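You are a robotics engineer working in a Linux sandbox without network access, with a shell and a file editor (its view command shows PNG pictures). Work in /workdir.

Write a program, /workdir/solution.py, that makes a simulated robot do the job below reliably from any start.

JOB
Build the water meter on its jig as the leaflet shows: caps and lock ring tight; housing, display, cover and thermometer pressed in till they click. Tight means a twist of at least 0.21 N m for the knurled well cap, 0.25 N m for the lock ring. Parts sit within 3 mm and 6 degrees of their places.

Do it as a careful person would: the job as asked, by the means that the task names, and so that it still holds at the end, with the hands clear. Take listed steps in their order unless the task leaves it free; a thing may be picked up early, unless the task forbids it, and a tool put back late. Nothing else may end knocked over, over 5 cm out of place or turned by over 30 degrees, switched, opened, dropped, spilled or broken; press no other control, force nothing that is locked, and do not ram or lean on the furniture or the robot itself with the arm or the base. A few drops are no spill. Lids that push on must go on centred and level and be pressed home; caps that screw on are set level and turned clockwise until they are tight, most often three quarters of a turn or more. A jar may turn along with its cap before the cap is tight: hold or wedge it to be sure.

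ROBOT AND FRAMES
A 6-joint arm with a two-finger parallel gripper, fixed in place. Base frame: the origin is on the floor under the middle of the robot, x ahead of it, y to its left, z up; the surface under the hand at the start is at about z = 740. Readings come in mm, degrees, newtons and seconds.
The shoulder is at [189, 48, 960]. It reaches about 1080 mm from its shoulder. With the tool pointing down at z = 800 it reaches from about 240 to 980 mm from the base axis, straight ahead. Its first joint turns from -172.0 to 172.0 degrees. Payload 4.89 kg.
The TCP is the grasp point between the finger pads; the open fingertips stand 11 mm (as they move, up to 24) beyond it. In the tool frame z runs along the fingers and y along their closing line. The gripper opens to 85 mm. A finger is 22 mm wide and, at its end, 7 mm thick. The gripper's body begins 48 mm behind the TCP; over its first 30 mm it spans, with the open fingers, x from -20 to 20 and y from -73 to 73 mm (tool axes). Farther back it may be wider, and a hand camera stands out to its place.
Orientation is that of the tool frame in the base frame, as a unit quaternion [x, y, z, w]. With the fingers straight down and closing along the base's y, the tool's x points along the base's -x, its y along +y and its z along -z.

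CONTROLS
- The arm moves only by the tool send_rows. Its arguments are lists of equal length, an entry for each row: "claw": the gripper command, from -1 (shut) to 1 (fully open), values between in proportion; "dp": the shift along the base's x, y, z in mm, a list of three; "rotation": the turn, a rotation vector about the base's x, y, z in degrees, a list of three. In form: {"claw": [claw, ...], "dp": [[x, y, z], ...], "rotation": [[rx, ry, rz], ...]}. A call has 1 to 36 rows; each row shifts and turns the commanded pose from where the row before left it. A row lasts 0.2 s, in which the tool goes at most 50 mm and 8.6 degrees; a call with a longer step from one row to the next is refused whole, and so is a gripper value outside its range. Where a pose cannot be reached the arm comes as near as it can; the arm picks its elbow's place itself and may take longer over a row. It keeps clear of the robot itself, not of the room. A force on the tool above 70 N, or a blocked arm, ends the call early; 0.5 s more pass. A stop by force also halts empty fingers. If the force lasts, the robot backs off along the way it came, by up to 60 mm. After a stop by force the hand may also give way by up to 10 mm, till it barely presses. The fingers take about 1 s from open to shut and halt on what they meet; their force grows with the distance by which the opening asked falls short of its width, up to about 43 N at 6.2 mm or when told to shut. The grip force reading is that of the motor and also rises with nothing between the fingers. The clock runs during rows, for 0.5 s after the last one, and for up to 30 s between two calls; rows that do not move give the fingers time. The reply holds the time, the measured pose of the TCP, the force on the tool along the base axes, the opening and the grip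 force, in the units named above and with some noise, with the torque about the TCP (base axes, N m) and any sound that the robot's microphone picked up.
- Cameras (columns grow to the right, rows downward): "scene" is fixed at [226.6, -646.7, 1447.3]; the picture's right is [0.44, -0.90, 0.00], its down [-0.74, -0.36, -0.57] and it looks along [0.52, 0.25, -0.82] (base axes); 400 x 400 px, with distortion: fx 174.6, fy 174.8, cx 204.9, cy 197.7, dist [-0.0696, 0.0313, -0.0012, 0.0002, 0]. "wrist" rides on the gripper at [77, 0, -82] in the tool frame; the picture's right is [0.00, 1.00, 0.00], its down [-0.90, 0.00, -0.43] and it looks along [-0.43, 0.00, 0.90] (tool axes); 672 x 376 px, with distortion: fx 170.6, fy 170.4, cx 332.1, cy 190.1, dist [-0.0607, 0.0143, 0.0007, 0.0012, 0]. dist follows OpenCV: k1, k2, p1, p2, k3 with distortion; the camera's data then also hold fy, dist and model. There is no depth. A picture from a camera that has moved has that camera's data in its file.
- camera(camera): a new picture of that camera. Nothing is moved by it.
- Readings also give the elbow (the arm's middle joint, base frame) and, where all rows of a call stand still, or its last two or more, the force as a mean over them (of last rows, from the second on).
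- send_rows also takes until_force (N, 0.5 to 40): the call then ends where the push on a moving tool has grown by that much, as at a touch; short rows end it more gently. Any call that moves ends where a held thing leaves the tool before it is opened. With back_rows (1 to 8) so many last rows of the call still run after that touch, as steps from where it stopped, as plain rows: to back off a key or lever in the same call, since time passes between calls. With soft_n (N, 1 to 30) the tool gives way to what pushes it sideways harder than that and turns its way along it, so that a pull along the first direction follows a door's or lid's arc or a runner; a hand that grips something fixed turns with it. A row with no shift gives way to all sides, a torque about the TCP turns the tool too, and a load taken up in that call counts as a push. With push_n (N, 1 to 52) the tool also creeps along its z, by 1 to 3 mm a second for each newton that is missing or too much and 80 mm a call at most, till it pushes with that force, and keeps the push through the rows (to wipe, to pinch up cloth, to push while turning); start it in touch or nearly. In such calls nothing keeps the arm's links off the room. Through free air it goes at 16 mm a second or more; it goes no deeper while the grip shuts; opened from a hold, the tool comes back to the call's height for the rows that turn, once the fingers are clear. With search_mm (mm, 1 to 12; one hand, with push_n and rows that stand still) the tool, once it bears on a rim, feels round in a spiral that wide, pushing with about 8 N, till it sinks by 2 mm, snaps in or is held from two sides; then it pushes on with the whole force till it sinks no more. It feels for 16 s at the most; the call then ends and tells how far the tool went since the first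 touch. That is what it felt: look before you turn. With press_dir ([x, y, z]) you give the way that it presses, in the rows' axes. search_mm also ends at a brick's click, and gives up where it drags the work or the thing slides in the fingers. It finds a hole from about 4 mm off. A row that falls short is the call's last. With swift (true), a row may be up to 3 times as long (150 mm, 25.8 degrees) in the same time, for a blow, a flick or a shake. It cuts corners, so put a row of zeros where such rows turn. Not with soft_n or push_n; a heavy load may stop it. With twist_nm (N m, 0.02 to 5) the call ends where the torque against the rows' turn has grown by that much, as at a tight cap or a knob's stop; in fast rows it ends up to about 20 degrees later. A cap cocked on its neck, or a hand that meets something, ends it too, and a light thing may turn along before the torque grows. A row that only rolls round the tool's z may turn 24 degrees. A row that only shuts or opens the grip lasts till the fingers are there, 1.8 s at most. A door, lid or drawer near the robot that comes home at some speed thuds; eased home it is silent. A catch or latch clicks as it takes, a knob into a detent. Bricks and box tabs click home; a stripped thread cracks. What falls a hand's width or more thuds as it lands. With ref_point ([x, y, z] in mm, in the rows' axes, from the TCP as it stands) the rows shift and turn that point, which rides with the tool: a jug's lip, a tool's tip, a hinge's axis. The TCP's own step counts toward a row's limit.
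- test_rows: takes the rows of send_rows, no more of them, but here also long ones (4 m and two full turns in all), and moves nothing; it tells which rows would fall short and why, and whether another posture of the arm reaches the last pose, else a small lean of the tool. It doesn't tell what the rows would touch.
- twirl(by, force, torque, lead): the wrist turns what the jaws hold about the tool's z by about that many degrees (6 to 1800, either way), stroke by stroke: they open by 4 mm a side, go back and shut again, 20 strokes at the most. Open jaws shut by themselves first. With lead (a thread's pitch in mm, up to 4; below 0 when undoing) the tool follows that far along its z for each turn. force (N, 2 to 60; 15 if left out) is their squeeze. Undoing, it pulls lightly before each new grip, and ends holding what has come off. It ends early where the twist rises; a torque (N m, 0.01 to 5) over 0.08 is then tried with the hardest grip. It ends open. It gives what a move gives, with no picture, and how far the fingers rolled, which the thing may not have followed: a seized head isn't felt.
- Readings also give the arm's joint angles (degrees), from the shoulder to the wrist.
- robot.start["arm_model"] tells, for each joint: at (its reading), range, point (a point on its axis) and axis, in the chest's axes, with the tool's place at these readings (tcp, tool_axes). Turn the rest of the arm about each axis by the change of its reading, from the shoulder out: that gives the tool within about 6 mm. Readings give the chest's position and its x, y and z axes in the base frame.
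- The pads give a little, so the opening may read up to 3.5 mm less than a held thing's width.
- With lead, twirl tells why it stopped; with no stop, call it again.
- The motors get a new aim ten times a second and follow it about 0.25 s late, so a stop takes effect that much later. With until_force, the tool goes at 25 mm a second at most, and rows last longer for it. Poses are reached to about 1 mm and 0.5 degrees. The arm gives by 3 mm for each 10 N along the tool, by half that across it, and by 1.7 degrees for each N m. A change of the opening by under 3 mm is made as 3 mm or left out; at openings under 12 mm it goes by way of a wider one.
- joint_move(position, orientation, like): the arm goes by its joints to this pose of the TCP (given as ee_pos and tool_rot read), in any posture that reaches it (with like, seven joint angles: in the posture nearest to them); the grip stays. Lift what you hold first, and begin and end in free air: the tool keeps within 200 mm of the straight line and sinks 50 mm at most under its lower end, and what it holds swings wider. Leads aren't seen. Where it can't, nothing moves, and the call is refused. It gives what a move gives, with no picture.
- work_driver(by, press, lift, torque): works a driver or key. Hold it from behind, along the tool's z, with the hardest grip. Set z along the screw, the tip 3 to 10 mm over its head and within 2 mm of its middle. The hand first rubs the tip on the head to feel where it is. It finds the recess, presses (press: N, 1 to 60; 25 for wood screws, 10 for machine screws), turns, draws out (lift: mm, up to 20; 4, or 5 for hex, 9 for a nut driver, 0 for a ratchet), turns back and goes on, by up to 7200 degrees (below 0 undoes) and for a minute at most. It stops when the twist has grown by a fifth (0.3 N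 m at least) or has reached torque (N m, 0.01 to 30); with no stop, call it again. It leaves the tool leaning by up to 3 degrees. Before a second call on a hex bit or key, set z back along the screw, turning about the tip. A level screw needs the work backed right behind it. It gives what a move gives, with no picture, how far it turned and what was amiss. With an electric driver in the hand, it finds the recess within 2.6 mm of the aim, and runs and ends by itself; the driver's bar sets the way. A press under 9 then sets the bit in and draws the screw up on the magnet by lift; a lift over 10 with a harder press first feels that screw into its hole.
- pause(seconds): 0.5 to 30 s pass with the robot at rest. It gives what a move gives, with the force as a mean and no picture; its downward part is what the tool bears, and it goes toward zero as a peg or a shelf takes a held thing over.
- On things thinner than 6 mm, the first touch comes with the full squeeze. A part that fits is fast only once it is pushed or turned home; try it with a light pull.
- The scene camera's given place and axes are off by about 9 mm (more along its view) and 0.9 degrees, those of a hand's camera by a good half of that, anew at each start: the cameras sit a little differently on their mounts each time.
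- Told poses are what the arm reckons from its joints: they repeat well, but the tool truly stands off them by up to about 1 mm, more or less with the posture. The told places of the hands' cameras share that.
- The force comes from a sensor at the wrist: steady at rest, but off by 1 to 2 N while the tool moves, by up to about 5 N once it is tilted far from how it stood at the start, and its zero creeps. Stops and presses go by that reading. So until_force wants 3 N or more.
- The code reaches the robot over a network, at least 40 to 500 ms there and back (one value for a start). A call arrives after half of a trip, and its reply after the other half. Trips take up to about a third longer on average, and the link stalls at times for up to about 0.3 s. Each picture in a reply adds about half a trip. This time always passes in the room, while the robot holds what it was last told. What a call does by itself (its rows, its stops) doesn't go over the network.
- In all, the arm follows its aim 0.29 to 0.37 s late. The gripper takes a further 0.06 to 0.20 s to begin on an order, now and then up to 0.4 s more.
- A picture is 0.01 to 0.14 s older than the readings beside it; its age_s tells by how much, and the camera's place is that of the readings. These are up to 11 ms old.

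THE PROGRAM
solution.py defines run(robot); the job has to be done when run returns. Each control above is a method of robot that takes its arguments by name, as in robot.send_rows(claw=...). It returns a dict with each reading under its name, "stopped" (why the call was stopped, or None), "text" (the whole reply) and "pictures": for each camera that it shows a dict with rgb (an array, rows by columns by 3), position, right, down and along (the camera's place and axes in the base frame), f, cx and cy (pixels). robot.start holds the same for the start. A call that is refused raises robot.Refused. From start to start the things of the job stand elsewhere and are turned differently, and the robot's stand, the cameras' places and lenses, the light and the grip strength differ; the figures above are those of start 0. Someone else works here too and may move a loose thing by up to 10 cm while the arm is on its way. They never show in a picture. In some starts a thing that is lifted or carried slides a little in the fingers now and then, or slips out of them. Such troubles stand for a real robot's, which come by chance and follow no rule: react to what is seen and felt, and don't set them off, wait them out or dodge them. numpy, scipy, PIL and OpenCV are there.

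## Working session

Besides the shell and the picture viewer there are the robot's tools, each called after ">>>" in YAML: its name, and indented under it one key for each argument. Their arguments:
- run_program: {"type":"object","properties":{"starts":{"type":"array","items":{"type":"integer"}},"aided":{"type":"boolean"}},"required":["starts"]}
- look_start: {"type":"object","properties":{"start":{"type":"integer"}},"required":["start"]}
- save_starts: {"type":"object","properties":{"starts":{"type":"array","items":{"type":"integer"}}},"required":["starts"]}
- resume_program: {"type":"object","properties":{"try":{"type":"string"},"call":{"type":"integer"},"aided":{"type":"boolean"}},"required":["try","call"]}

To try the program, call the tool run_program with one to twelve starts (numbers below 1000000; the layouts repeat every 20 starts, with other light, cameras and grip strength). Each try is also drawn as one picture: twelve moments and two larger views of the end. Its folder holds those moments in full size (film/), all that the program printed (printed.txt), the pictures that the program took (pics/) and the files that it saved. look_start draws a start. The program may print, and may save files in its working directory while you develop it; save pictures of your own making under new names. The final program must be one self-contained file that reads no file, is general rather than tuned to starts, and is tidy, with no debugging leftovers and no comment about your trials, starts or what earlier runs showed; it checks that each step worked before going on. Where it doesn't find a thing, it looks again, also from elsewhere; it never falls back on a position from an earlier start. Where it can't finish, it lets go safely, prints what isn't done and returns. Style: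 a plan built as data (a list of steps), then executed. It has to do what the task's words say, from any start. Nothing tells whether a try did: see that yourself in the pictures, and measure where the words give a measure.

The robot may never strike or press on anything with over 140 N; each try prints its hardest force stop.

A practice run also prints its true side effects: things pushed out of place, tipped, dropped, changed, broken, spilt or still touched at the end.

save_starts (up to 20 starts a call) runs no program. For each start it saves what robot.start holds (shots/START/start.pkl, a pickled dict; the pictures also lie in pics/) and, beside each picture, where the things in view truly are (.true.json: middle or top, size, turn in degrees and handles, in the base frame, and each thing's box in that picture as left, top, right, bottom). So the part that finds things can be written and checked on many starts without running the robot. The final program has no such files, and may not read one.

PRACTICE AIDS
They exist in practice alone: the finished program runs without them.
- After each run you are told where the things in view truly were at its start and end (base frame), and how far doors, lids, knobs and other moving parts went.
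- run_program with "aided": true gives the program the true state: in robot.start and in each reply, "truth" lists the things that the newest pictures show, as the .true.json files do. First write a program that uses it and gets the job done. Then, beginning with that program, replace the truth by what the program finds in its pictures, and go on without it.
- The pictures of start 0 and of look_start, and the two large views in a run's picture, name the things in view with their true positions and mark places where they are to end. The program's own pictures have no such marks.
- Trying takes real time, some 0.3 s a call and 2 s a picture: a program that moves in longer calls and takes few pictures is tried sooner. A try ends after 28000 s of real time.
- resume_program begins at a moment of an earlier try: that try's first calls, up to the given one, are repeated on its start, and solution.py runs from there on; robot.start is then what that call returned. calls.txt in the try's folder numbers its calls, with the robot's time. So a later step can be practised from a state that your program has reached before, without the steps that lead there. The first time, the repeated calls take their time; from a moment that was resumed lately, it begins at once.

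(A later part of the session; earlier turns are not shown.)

View /workdir/dev/w0.png

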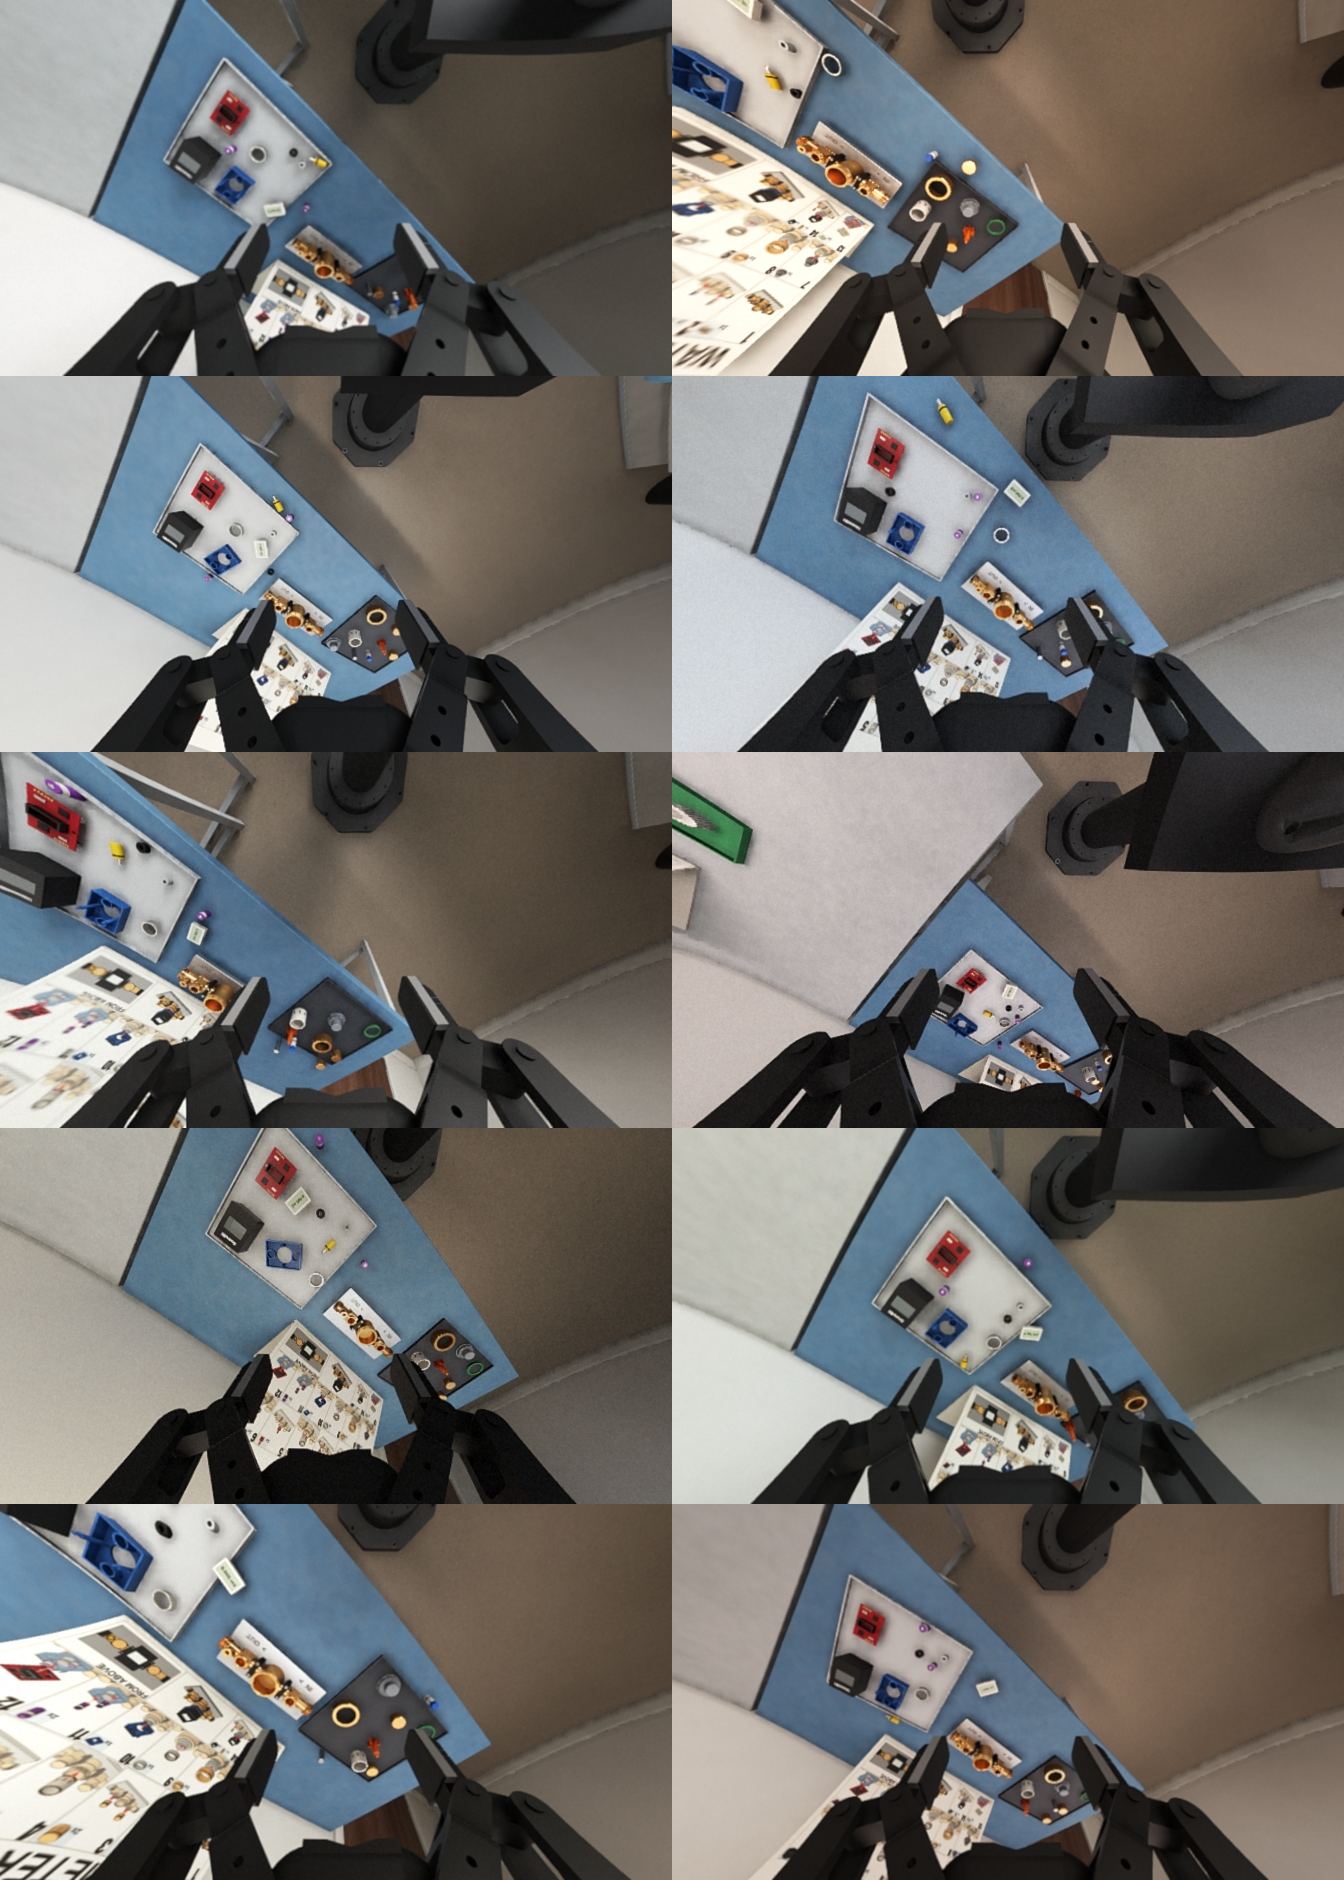

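View /workdir/dev/s.png

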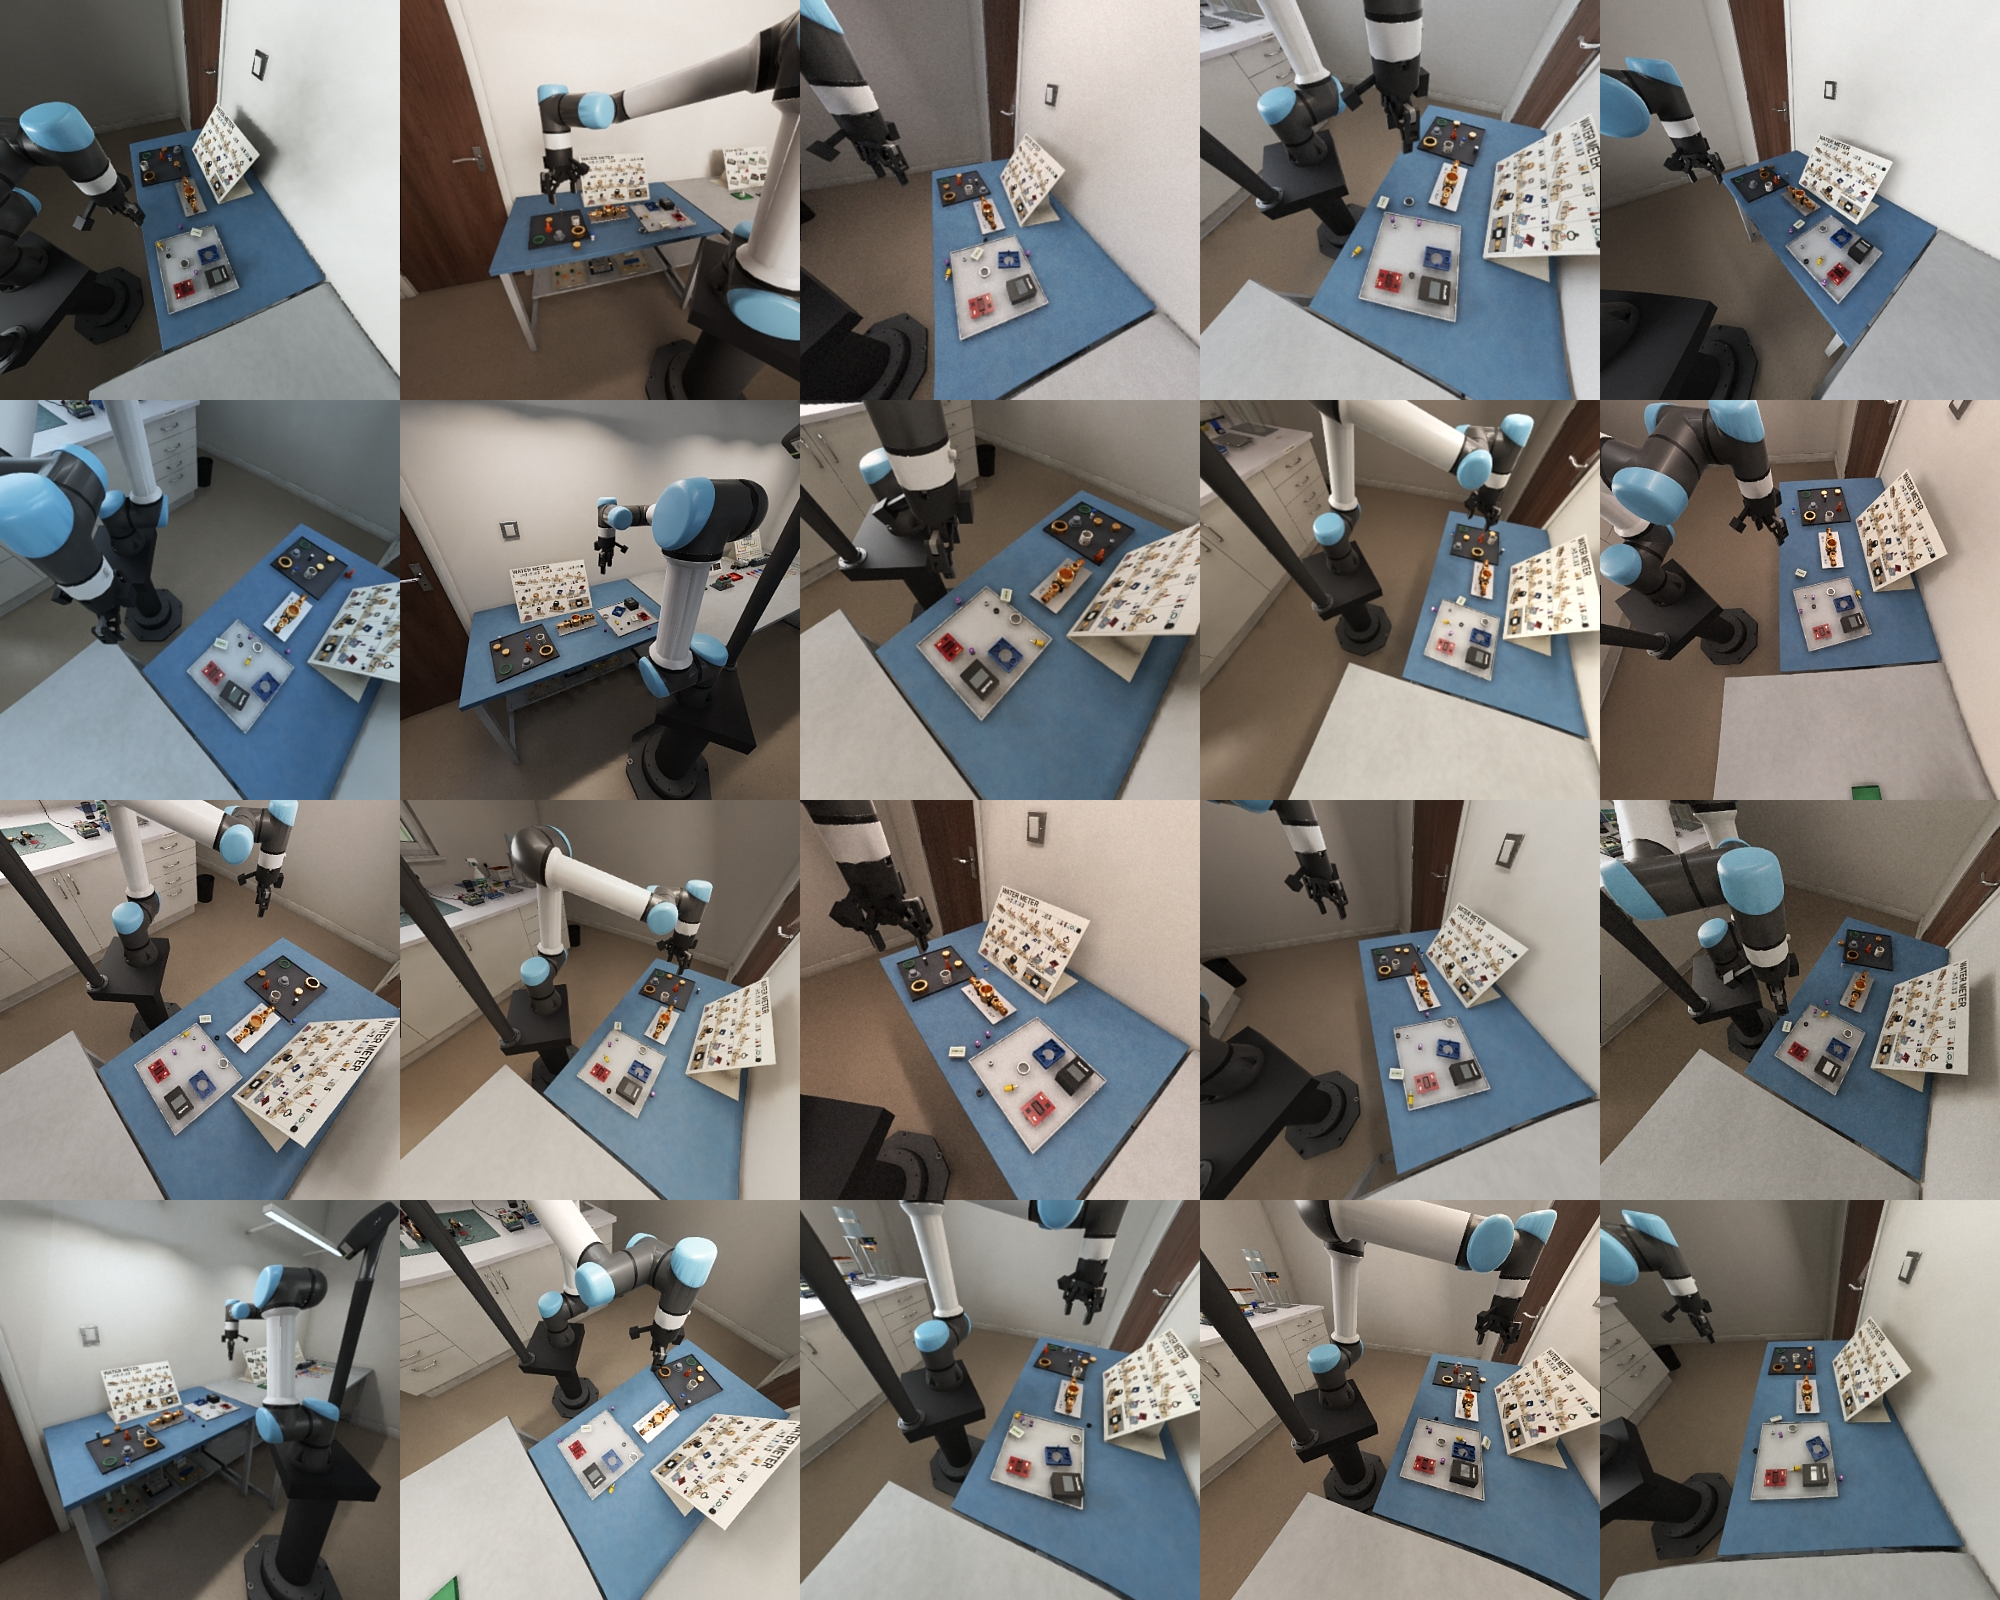

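```bash
cd /workdir; cat > solution.py <<'EOF'
import numpy as np, os, sys, time, json, pickle
from scipy.spatial.transform import Rotation as Rot
def down(yaw,tilt=0):
    return Rot.from_euler('z',yaw,degrees=True)*Rot.from_euler('y',-tilt,degrees=True)*Rot.from_quat([0,1,0,0])
def run(robot):
    print(os.getcwd(), os.listdir('.'), os.path.exists('/workdir/dev'), dir(robot))
    st={'r':robot.start}
    print(robot.start.get('truth'))
    def go(p,R,claw=1):
        r=st['r']; p0=np.array(r['ee_pos']); R0=Rot.from_quat(r['tool_rot'])
        d=np.array(p)-p0; rv=np.degrees((R*R0.inv()).as_rotvec())
        n=int(max(1,np.ceil(np.linalg.norm(d)/40),np.ceil(np.linalg.norm(rv)/8)))
        t=time.time()
        r=robot.send_rows(claw=[claw]*(n+1),dp=[list(d/n)]*n+[[0,0,0]],rotation=[list(rv/n)]*n+[[0,0,0]])
        print('go',p,time.time()-t,r['text'],list(r.keys()),list(r['pictures'].keys()))
        st['r']=r
    def pic(c='wrist'):
        t=time.time(); r=robot.camera(camera=c); print('pic',time.time()-t,r['text'],list(r.keys()))
    go([560,-280,1000],down(-45)); pic()
    go([580,-300,900],down(-45)); pic()
    go([580,-300,940],down(-45,30)); pic()
    go([600,-320,900],down(-45,30)); pic()
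    pic('scene')
EOF
```

```text
(no output)
```

>>> run_program:
  starts: [0]
  aided: true

```text
start 0: the program ran to its end; ended at 11 s after 9 calls; force stops 0; side effects: none; picture: runs/003_start0/film.png
truly, at the start (base frame, mm): mesh strainer middle [765.0, -237.0, 763.0], turned 34.0 degrees; non-return cartridge middle [814.0, -144.0, 763.0], turned -62.0 degrees; measuring chamber middle [698.0, -52.0, 763.0], turned -89.0 degrees; impeller middle [800.0, -98.0, 771.0], turned -8.0 degrees; drive magnet middle [340.0, -431.0, 748.0], turned -34.0 degrees; sealing bell middle [900.0, -139.0, 759.0], turned 39.0 degrees; shield ring middle [342.0, -505.0, 750.0], turned 55.0 degrees; lithium cell middle [331.0, -559.0, 757.0], turned 44.0 degrees; lithium cell middle [471.0, -413.0, 753.0], turned 48.0 degrees; meter circuit board middle [263.0, -547.0, 759.0], turned -136.0 degrees; knurled well cap middle [865.0, -72.0, 755.0], turned -118.0 degrees; knurled well cap middle [792.0, -203.0, 755.0], turned 45.0 degrees; lock ring middle [648.0, -121.0, 756.0], turned -138.0 degrees; head housing middle [414.0, -574.0, 763.0], turned -136.0 degrees; display block middle [475.0, -488.0, 752.0], turned 98.0 degrees; head cover middle [350.0, -637.0, 764.0], turned -136.0 degrees
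truly, at the end (base frame, mm): mesh strainer middle [765.0, -237.0, 763.0], turned 34.0 degrees; non-return cartridge middle [814.0, -144.0, 763.0], turned -62.0 degrees; measuring chamber middle [698.0, -52.0, 763.0], turned -89.0 degrees; impeller middle [800.0, -98.0, 771.0], turned -8.0 degrees; drive magnet middle [340.0, -431.0, 748.0], turned -34.0 degrees; sealing bell middle [900.0, -139.0, 759.0], turned 39.0 degrees; shield ring middle [342.0, -505.0, 750.0], turned 55.0 degrees; lithium cell middle [331.0, -559.0, 757.0], turned 44.0 degrees; lithium cell middle [471.0, -413.0, 753.0], turned 48.0 degrees; meter circuit board middle [263.0, -547.0, 759.0], turned -136.0 degrees; knurled well cap middle [865.0, -72.0, 755.0], turned -118.0 degrees; knurled well cap middle [792.0, -203.0, 755.0], turned 45.0 degrees; lock ring middle [648.0, -121.0, 756.0], turned -138.0 degrees; head housing middle [414.0, -574.0, 763.0], turned -136.0 degrees; display block middle [475.0, -488.0, 752.0], turned 98.0 degrees; head cover middle [350.0, -637.0, 764.0], turned -136.0 degrees
'chest position', 'chest axes', 'truth', 'pictures'] []
pic 1.9962728023529053 taken ['stopped', 'text', 'taken', 'truth', 'pictures']
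go [580, -300, 900] 3.233611583709717 clock: 4.6
ee_pos: [580.0, -301.1, 900.2]
tool_rot: [0.383, 0.924, -0.001, 0.0]
ft_force: [0.4, 0.8, -0.5]
ft_torque: [-0.09, 0.05, 0.01]
width: 85.2
gripper_force: 0.1
joint angles: [-42.9, 21.6, 0.0, 101.3, 123.0, 90.1, 2.1]
elbow: [179.0, -100.9, 1355.0]
joints allow a turn about the tool's z of: [170.0, -170.0]
chest position: [-0.0, 0.1, 960.1]
chest axes: [[1.0, 0.0, 0.0], [0.0, 1.0, 0.0], [0.0, 0.0, 1.0]] ['stopped', 'text', 'clock', 'ee_pos', 'tool_rot', 'ft_force', 'ft_torque', 'width', 'gripper_force', 'joint angles', 'elbow', "joints allow a turn about the tool's z of", 'chest position', 'chest axes', 'truth', 'pictures'] []
pic 1.799377679824829 taken ['stopped', 'text', 'taken', 'truth', 'pictures']
go [580, -300, 940] 4.380166530609131 clock: 7.2
ee_pos: [579.4, -300.0, 940.0]
tool_rot: [0.369, 0.892, -0.098, 0.241]
ft_force: [0.7, 0.4, -1.4]
ft_torque: [-0.12, 0.04, -0.03]
width: 85.2
gripper_force: 0.0
joint angles: [-42.5, 13.3, 0.0, 121.1, 164.5, 91.2, 2.2]
elbow: [137.0, -61.0, 1374.0]
joints allow a turn about the tool's z of: [170.0, -170.0]
chest position: [-0.0, 0.1, 960.1]
chest axes: [[1.0, 0.0, 0.0], [0.0, 1.0, 0.0], [0.0, 0.0, 1.0]] ['stopped', 'text', 'clock', 'ee_pos', 'tool_rot', 'ft_force', 'ft_torque', 'width', 'gripper_force', 'joint angles', 'elbow', "joints allow a turn about the tool's z of", 'chest position', 'chest axes', 'truth', 'pictures'] []
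pic 2.4581992626190186 taken ['stopped', 'text', 'taken', 'truth', 'pictures']
go [600, -320, 900] 3.1572024822235107 clock: 9.4
ee_pos: [600.1, -319.5, 900.4]
tool_rot: [0.369, 0.892, -0.098, 0.24]
ft_force: [0.8, 1.1, -1.7]
ft_torque: [-0.23, 0.03, -0.07]
width: 85.2
gripper_force: 0.0
joint angles: [-42.5, 20.8, 0.0, 118.5, 169.3, 91.1, 2.2]
elbow: [176.1, -97.0, 1357.0]
joints allow a turn about the tool's z of: [170.0, -170.0]
chest position: [-0.0, 0.1, 960.1]
chest axes: [[1.0, 0.0, 0.0], [0.0, 1.0, 0.0], [0.0, 0.0, 1.0]] ['stopped', 'text', 'clock', 'ee_pos', 'tool_rot', 'ft_force', 'ft_torque', 'width', 'gripper_force', 'joint angles', 'elbow', "joints allow a turn about the tool's z of", 'chest position', 'chest axes', 'truth', 'pictures'] []
pic 1.7831785678863525 taken ['stopped', 'text', 'taken', 'truth', 'pictures']
pic 1.8511595726013184 taken ['stopped', 'text', 'taken', 'truth', 'pictures']
```

```bash
cd /workdir/runs/003_start0; ls -R . ; head -c 1500 printed.txt; cat calls.txt | cut -c1-300; python3 -c "
import cv2,glob,numpy as np
f=sorted(glob.glob('pics/*wrist.png'));print(f)
im=[cv2.imread(x) for x in f[-4:]]
cv2.imwrite('/workdir/dev/a.png',np.vstack([np.hstack(im[:2]),np.hstack(im[2:])]))
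"
```

```text
.:
calls.txt
film
film.png
pics
printed.txt
solution.py

./film:
00_0s.png
01_0s.png
02_7s.png
03_7s.png
04_7s.png
05_7s.png
06_10s.png
07_10s.png
08_10s.png
09_10s.png
10_11s.png
11_11s.png

./pics:
000_scene.json
000_scene.png
000_wrist.json
000_wrist.png
002_wrist.json
002_wrist.png
004_wrist.json
004_wrist.png
007_wrist.json
007_wrist.png
009_wrist.json
009_wrist.png
010_scene.json
010_scene.png
/workdir/runs/003_start0 ['.link', 'solution.py', 'printed.txt', 'pics'] True ['Refused', '__class__', '__delattr__', '__dict__', '__dir__', '__doc__', '__eq__', '__firstlineno__', '__format__', '__ge__', '__getattr__', '__getattribute__', '__getstate__', '__gt__', '__hash__', '__init__', '__init_subclass__', '__le__', '__lt__', '__module__', '__ne__', '__new__', '__reduce__', '__reduce_ex__', '__repr__', '__setattr__', '__sizeof__', '__static_attributes__', '__str__', '__subclasshook__', '__weakref__', '_answer', '_n', 'start']
[{'name': 'mesh strainer', 'centre': [765.0, -237.0, 763.0], 'size': [15.0, 15.0, 38.0], 'yaw': 34.0, 'tilt': 0, 'foot_top_z': [744.0, 782.0]}, {'name': 'non-return cartridge', 'centre': [814.0, -144.0, 763.0], 'size': [15.0, 15.0, 38.0], 'yaw': -62.0, 'tilt': 0, 'foot_top_z': [744.0, 782.0]}, {'name': 'measuring chamber', 'centre': [698.0, -52.0, 763.0], 'size': [39.0, 39.0, 38.0], 'yaw': -89.0, 'tilt': 0, 'foot_top_z': [744.0, 782.0]}, {'name': 'impeller', 'centre': [800.0, -98.0, 771.0], 'size': [30.0, 27.0, 54.0], 'yaw': -8.0, 'tilt': 0, 'foot_top_z': [744.0, 798.0]}, {'name': 'drive magnet', 'centre': [340.0, -431.0, 748.0], 'size': [18.0, 18.0, 9.0], 'yaw': -34.0, 'tilt': 0, 'foot_top_z': [744.0, 753.0]}, {'name': 'sealing bell', 'centre': [900.0, -139.0, 759.0], 'size': [50.0, 50.0, 31.0], 'yaw': 39.0, 'tilt': 0, 'foot_top_z': [744.0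, 775.0]}, {'name': 'shield ring', 'centre': [342.0, -505.0, 750.0], 'size': [34.0, 34.0, 12.0], 'yaw': 55.0, 'ti1 2.3 s send_rows
2 2.6 s camera
3 4.6 s send_rows
4 5.0 s camera
5 7.2 s send_rows
6 7.6 s camera
7 9.4 s send_rows
8 9.7 s camera
9 10.2 s camera
['pics/000_wrist.png', 'pics/002_wrist.png', 'pics/004_wrist.png', 'pics/007_wrist.png', 'pics/009_wrist.png']
```

View /workdir/dev/a.png

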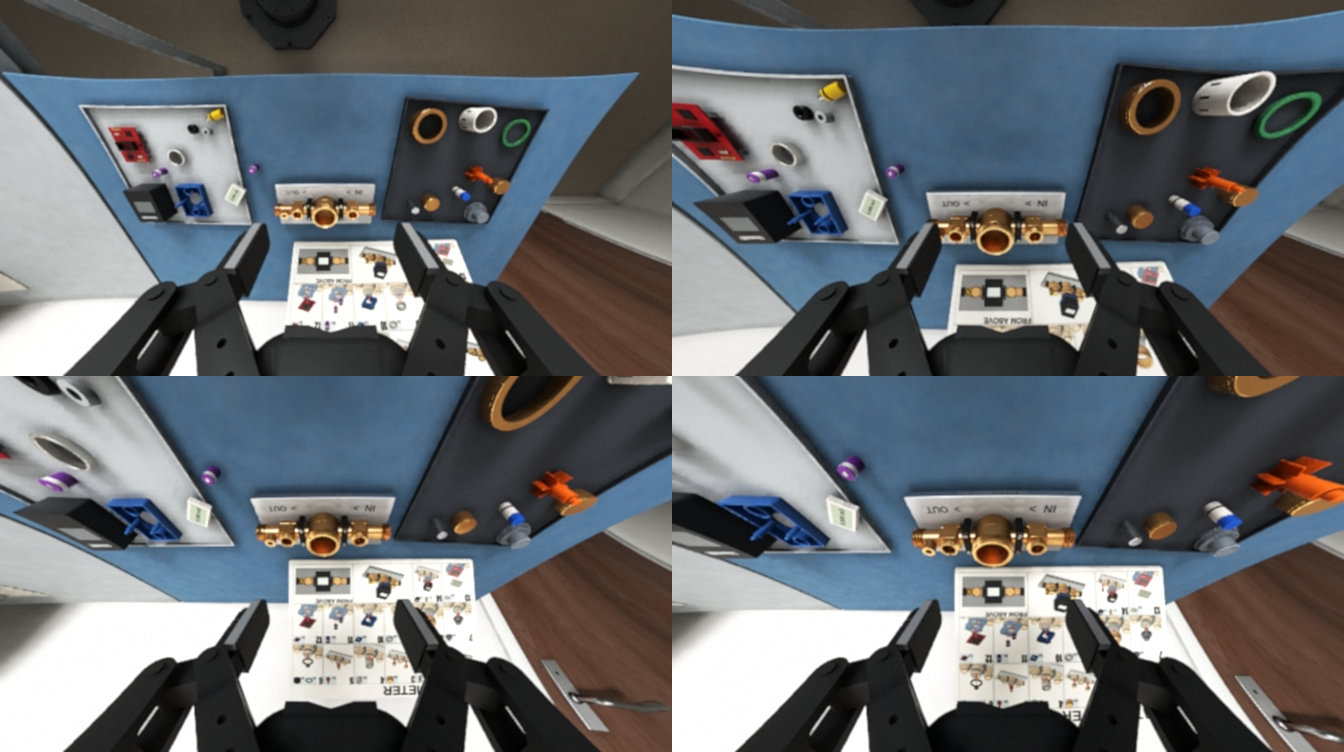

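View /workdir/runs/003_start0/film.png

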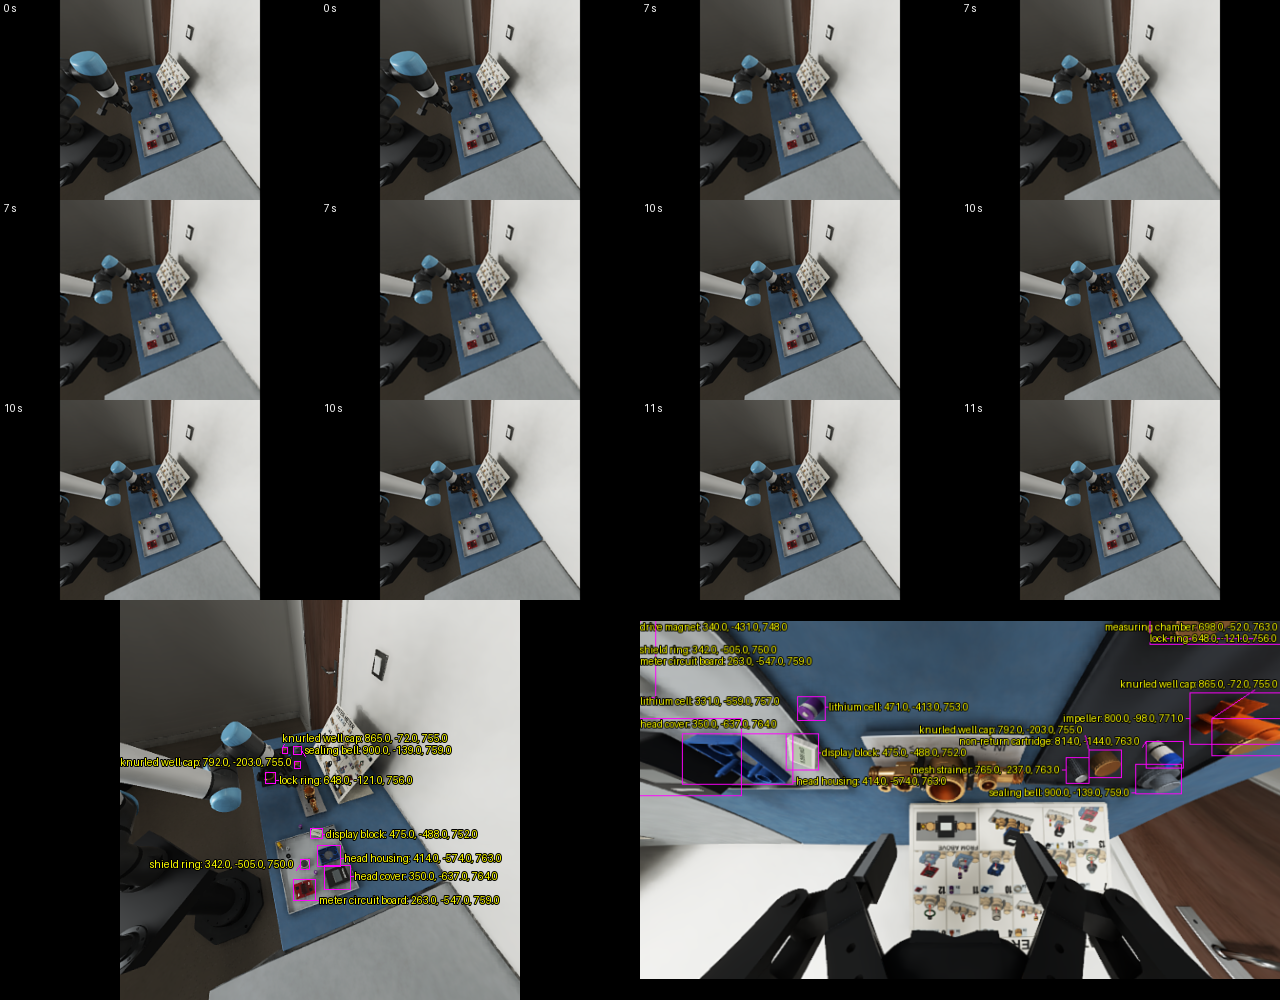

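```bash
cd /workdir; cat > dev/dl.py <<'EOF'
import numpy as np, cv2, json, glob
class Cam:
    def __init__(s,d,rgb=None):
        s.p=np.array(d['position'],float); s.R=np.array([d['right'],d['down'],d['along']],float)
        u,_,v=np.linalg.svd(s.R); s.R=u@v
        s.K=np.array([[d['f'],0,d['cx']],[0,d.get('fy',d['f']),d['cy']],[0,0,1.]]); s.D=np.array(d.get('dist',[0]*5),float); s.rgb=rgb
    def proj(s,P):
        P=np.asarray(P,float); q=(P-s.p)@s.R.T; z=np.maximum(q[...,2],1e-3); x=q[...,0]/z; y=q[...,1]/z
        r2=x*x+y*y; k1,k2,p1,p2,k3=s.D; f=1+r2*(k1+r2*(k2+r2*k3))
        xd=x*f+2*p1*x*y+p2*(r2+2*x*x); yd=y*f+p1*(r2+2*y*y)+2*p2*x*y
        return np.stack([xd*s.K[0,0]+s.K[0,2],yd*s.K[1,1]+s.K[1,2]],-1)
    def ray(s,uv):
        uv=np.asarray(uv,float).reshape(-1,1,2)
        n=cv2.undistortPointsIter(uv,s.K,s.D,None,None,(3,50,1e-8)).reshape(-1,2)
        d=np.c_[n,np.ones(len(n))]@s.R; return d/np.linalg.norm(d,axis=1)[:,None]
    def onz(s,uv,z):
        d=s.ray(uv); return s.p+d*((z-s.p[2])/d[:,2])[:,None]
def load(f):
    f=f.replace('.png',''); return Cam(json.load(open(f+'.json')),cv2.imread(f+'.png')[:,:,::-1].copy())
def tri(cams,uvs):
    A=np.zeros((3,3));b=np.zeros(3)
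    for c,uv in zip(cams,uvs):
        d=c.ray(uv)[0];M=np.eye(3)-np.outer(d,d);A+=M;b+=M@c.p
    return np.linalg.solve(A,b)
def plane(c,o,u,v,w,h,res):
    a,b=np.meshgrid(np.arange(int(w/res))*res,np.arange(int(h/res))*res)
    P=np.array(o)+a[...,None]*np.array(u)+b[...,None]*np.array(v); m=c.proj(P).astype(np.float32)
    return cv2.remap(c.rgb,m[...,0],m[...,1],cv2.INTER_CUBIC),m
def save(f,im): cv2.imwrite(f,np.ascontiguousarray(im[:,:,::-1]) if im.ndim==3 else im)
def grid(ims,n):
    h=max(i.shape[0] for i in ims);w=max(i.shape[1] for i in ims)
    ims=[np.pad(i,((0,h-i.shape[0]+2),(0,w-i.shape[1]+2),(0,0))) for i in ims]
    while len(ims)%n: ims.append(ims[0]*0)
    return np.vstack([np.hstack(ims[i:i+n]) for i in range(0,len(ims),n)])
EOF
cd dev; python3 -c "
from dl import *
d='../runs/003_start0/pics/'
a,b,c,e,s=[load(d+x) for x in ['002_wrist','004_wrist','007_wrist','009_wrist','010_scene']]
print(tri([a,b,c,e],[(293,242),(955-672,265),(290,561-376),(956-672,568-376)]))
print(tri([a,c,e],[(456,240),(472,560-376),(1163-672,566-376)]))
print(tri([a,b,c,e],[(323,218),(995-672,241),(322,549-376),(992-672,554-376)]))
s=load('../shots/0/pics/000_scene')
bl=np.array(tri([a,c,e],[(456,240),(472,560-376),(1163-672,566-376)]))
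print(s.proj(bl))
save('a.png',cv2.resize(s.rgb[90:230,170:280],None,fx=6,fy=6,interpolation=cv2.INTER_CUBIC))
"
```

```text
[ 656.68686463 -514.58140839  741.8454018 ]
[ 960.18460877 -208.84792839  740.2499919 ]
[ 631.81906555 -371.73019089  803.39178223]
[193.22602125 150.45806606]
```

View /workdir/dev/a.png

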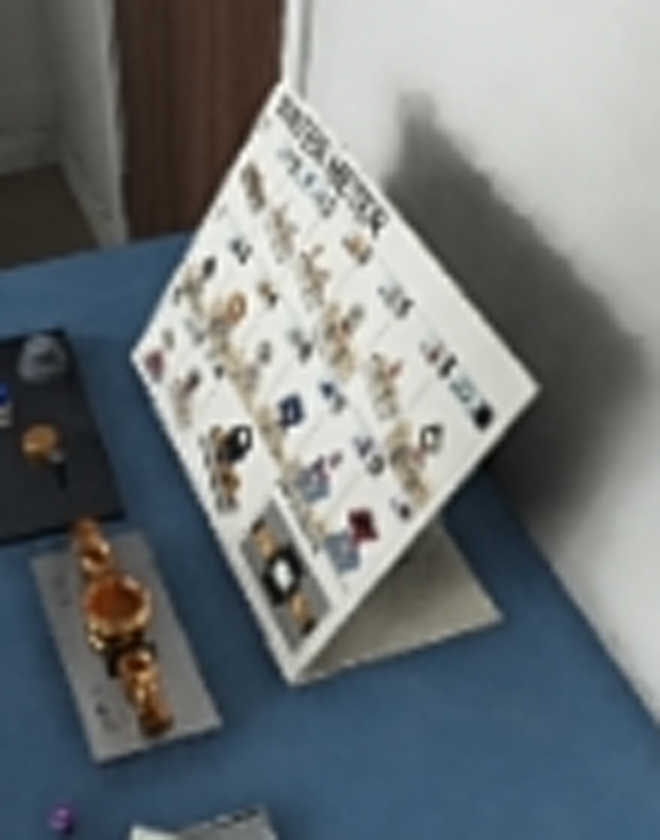

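```bash
cd /workdir/dev; python3 -c "
from dl import *
s=load('../shots/0/pics/000_scene')
br=np.array([656.7,-514.6,741]);bl=np.array([960.2,-208.8,741]);u=(br-bl)/np.linalg.norm(br-bl)
for o,uv in((br,(170+540/6,90+388/6)),(bl,(170+283/6,90+80/6)),(br,(170+290/6,90+686/6))):
  d=s.ray(uv)[0];t=((o-s.p)@u)/(d@u);P=s.p+t*d;print(P,P-o,np.linalg.norm(P-o))
"
cat > /workdir/solution.py <<'EOF'
import numpy as np, os, sys, time, json, pickle
from scipy.spatial.transform import Rotation as Rot
def down(yaw,tilt=0):
    return Rot.from_euler('z',yaw,degrees=True)*Rot.from_euler('y',-tilt,degrees=True)*Rot.from_quat([0,1,0,0])
def run(robot):
    st={'r':robot.start}
    def go(p,R,claw=1):
        r=st['r']; p0=np.array(r['ee_pos']); R0=Rot.from_quat(r['tool_rot'])
        d=np.array(p)-p0; rv=np.degrees((R*R0.inv()).as_rotvec())
        n=int(max(1,np.ceil(np.linalg.norm(d)/40),np.ceil(np.linalg.norm(rv)/8)))
        r=robot.send_rows(claw=[claw]*(n+1),dp=[list(d/n)]*n+[[0,0,0]],rotation=[list(rv/n)]*n+[[0,0,0]])
        print('go',np.round(p),r['ee_pos'],r['stopped'],r['ft_force'])
        st['r']=r
    def pic(c='wrist'):
        r=robot.camera(camera=c)
    br=np.array([656.7,-514.6,741]);bl=np.array([960.2,-208.8,741]);u=(br-bl)/np.linalg.norm(br-bl)
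    back=np.array([0.71,-0.704,0]); a=np.radians(62)
    up=back*np.cos(a)+np.array([0,0,np.sin(a)]); n=-back*np.sin(a)+np.array([0,0,np.cos(a)])
    R=down(-45,75)
    go([560,-280,1000],down(-45))
    go([650,-300,950],R)
    for h,row in ((290,(70,215,360)),(200,(360,215,70)),(125,(70,215,360))):
        for s in row:
            go(bl+u*s+up*h+n*50,R); pic()
    go([650,-300,950],R)
EOF
```

```text
[ 754.93834515 -612.09946944 1022.17651287] [ 98.23834515 -97.49946944 281.17651287] 313.39615567127214
[1061.22978253 -309.0699117  1006.57336269] [ 101.02978253 -100.2699117   265.57336269] 301.314259738683
[ 651.15180106 -509.09353048  764.97010245] [-5.54819894  5.50646952 23.97010245] 25.21248757120199
```

```bash
cd /workdir; sed -i 's/R=down(-45,75)/R=down(-45,40)/; s/a=np.radians(62)/a=np.radians(63)/; s/n\*50,R/n*28,R/; s/((290,(70,215,360)),(200,(360,215,70)),(125,(70,215,360)))/((300,(60,165,265,370)),(215,(370,265,165,60)),(125,(60,165,265,370)))/' solution.py; sed -i 's/go(\[650,-300,950\],R)/go([650,-300,1000],R)/' solution.py; tail -12 solution.py
```

```text
    def pic(c='wrist'):
        r=robot.camera(camera=c)
    br=np.array([656.7,-514.6,741]);bl=np.array([960.2,-208.8,741]);u=(br-bl)/np.linalg.norm(br-bl)
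    back=np.array([0.71,-0.704,0]); a=np.radians(63)
    up=back*np.cos(a)+np.array([0,0,np.sin(a)]); n=-back*np.sin(a)+np.array([0,0,np.cos(a)])
    R=down(-45,40)
    go([560,-280,1000],down(-45))
    go([650,-300,1000],R)
    for h,row in ((300,(60,165,265,370)),(215,(370,265,165,60)),(125,(60,165,265,370))):
        for s in row:
            go(bl+u*s+up*h+n*28,R); pic()
    go([650,-300,1000],R)
```

>>> run_program:
  starts: [20]

```text
start 20: the program ran to its end; ended at 30 s after 27 calls; force stops 0; side effects: none; picture: runs/004_start20/film.png
truly, at the start (base frame, mm): mesh strainer middle [765.0, -236.0, 763.0], turned 34.0 degrees; non-return cartridge middle [814.0, -143.0, 763.0], turned -62.0 degrees; measuring chamber middle [698.0, -52.0, 763.0], turned -89.0 degrees; impeller middle [800.0, -98.0, 771.0], turned -8.0 degrees; drive magnet middle [340.0, -431.0, 748.0], turned -34.0 degrees; bowl seal middle [782.0, -1.0, 752.0], turned -138.0 degrees; sealing bell middle [900.0, -139.0, 759.0], turned 39.0 degrees; shield ring middle [342.0, -505.0, 750.0], turned 55.0 degrees; lithium cell middle [331.0, -559.0, 757.0], turned 44.0 degrees; lithium cell middle [471.0, -413.0, 753.0], turned 48.0 degrees; meter circuit board middle [263.0, -547.0, 759.0], turned -136.0 degrees; knurled well cap middle [865.0, -72.0, 755.0], turned -118.0 degrees; knurled well cap middle [792.0, -202.0, 755.0], turned 45.0 degrees; lock ring middle [648.0, -121.0, 756.0], turned -138.0 degrees; head housing middle [415.0, -574.0, 763.0], turned -136.0 degrees; display block middle [475.0, -488.0, 752.0], turned 98.0 degrees
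truly, at the end (base frame, mm): mesh strainer middle [765.0, -236.0, 763.0], turned 34.0 degrees; non-return cartridge middle [814.0, -143.0, 763.0], turned -62.0 degrees; impeller middle [800.0, -98.0, 771.0], turned -8.0 degrees; sealing bell middle [900.0, -139.0, 759.0], turned 39.0 degrees; shield ring middle [342.0, -505.0, 750.0], turned 55.0 degrees; lithium cell middle [331.0, -559.0, 757.0], turned 44.0 degrees; lithium cell middle [471.0, -413.0, 753.0], turned 48.0 degrees; meter circuit board middle [263.0, -547.0, 759.0], turned -136.0 degrees; knurled well cap middle [865.0, -72.0, 755.0], turned -118.0 degrees; knurled well cap middle [792.0, -202.0, 755.0], turned 45.0 degrees; lock ring middle [648.0, -121.0, 756.0], turned -138.0 degrees; head housing middle [415.0, -574.0, 763.0], turned -136.0 degrees; display block middle [475.0, -488.0, 752.0], turned 98.0 degrees; head cover middle [350.0, -637.0, 764.0], turned -136.0 degrees; plug-in thermometer middle [360.0, -382.0, 751.0], turned -32.0 degrees; meter body jig middle [633.0, -371.0, 771.0], turned -135.0 degrees
go [ 560 -280 1000] [559.9, -280.5, 999.3] None [0.2, 0.4, 0.5]
go [ 650 -300 1000] [649.6, -299.4, 1000.2] None [-1.5, -0.2, -2.1]
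go [ 997. -330. 1021.] [997.4, -330.1, 1020.2] None [-1.9, 0.3, -2.0]
go [ 923. -404. 1021.] [922.5, -404.7, 1021.9] None [-1.0, 0.3, -2.1]
go [ 853. -475. 1021.] [851.8, -475.1, 1020.9] None [-1.6, 0.1, -2.5]
go [ 779. -550. 1021.] [779.5, -549.9, 1020.4] None [-1.1, -0.4, -2.6]
go [ 751. -523.  945.] [750.8, -522.5, 945.9] None [-1.5, -0.3, -1.8]
go [ 825. -448.  945.] [825.4, -447.9, 945.3] None [-1.2, -0.1, -2.4]
go [ 896. -377.  945.] [895.2, -376.9, 944.9] None [-1.5, 0.1, -2.1]
go [ 970. -303.  945.] [970.3, -302.3, 944.8] None [-1.7, -0.3, -2.2]
go [ 941. -274.  865.] [939.7, -273.9, 865.4] None [-1.0, -0.2, -1.9]
go [ 867. -348.  865.] [867.2, -348.6, 864.9] None [-1.0, 0.0, -2.1]
go [ 796. -419.  865.] [795.6, -419.9, 865.8] None [-0.8, 0.1, -2.3]
go [ 722. -494.  865.] [721.9, -493.5, 864.8] None [-1.5, 0.1, -2.1]
go [ 650 -300 1000] [649.9, -300.3, 999.7] None [-1.4, -0.5, -2.8]
```

```bash
cd /workdir/dev; python3 -c "
from dl import *
br=np.array([656.7,-514.6,741]);bl=np.array([960.2,-208.8,741]);u=(br-bl)/np.linalg.norm(br-bl)
back=np.array([0.71,-0.704,0]); a=np.radians(63)
up=back*np.cos(a)+np.array([0,0,np.sin(a)]); n=-back*np.sin(a)+np.array([0,0,np.cos(a)])
fs=sorted(glob.glob('../runs/004_start20/pics/*wrist.png'))[1:]
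k=0;rows=[]
for h,row in ((300,(60,165,265,370)),(215,(370,265,165,60)),(125,(60,165,265,370))):
  r=[]
  for s in row:
    c=load(fs[k]);k+=1
    im,_=plane(c,bl+u*(s-75)+up*(h+5),u,-up,150,135,0.25); r.append((s,im))
  rows.append([x[1] for x in sorted(r,key=lambda x:x[0])])
for i,r in enumerate(rows): save(f'leaf{i}.png',grid(r,2))
"
```

```text
(no output)
```

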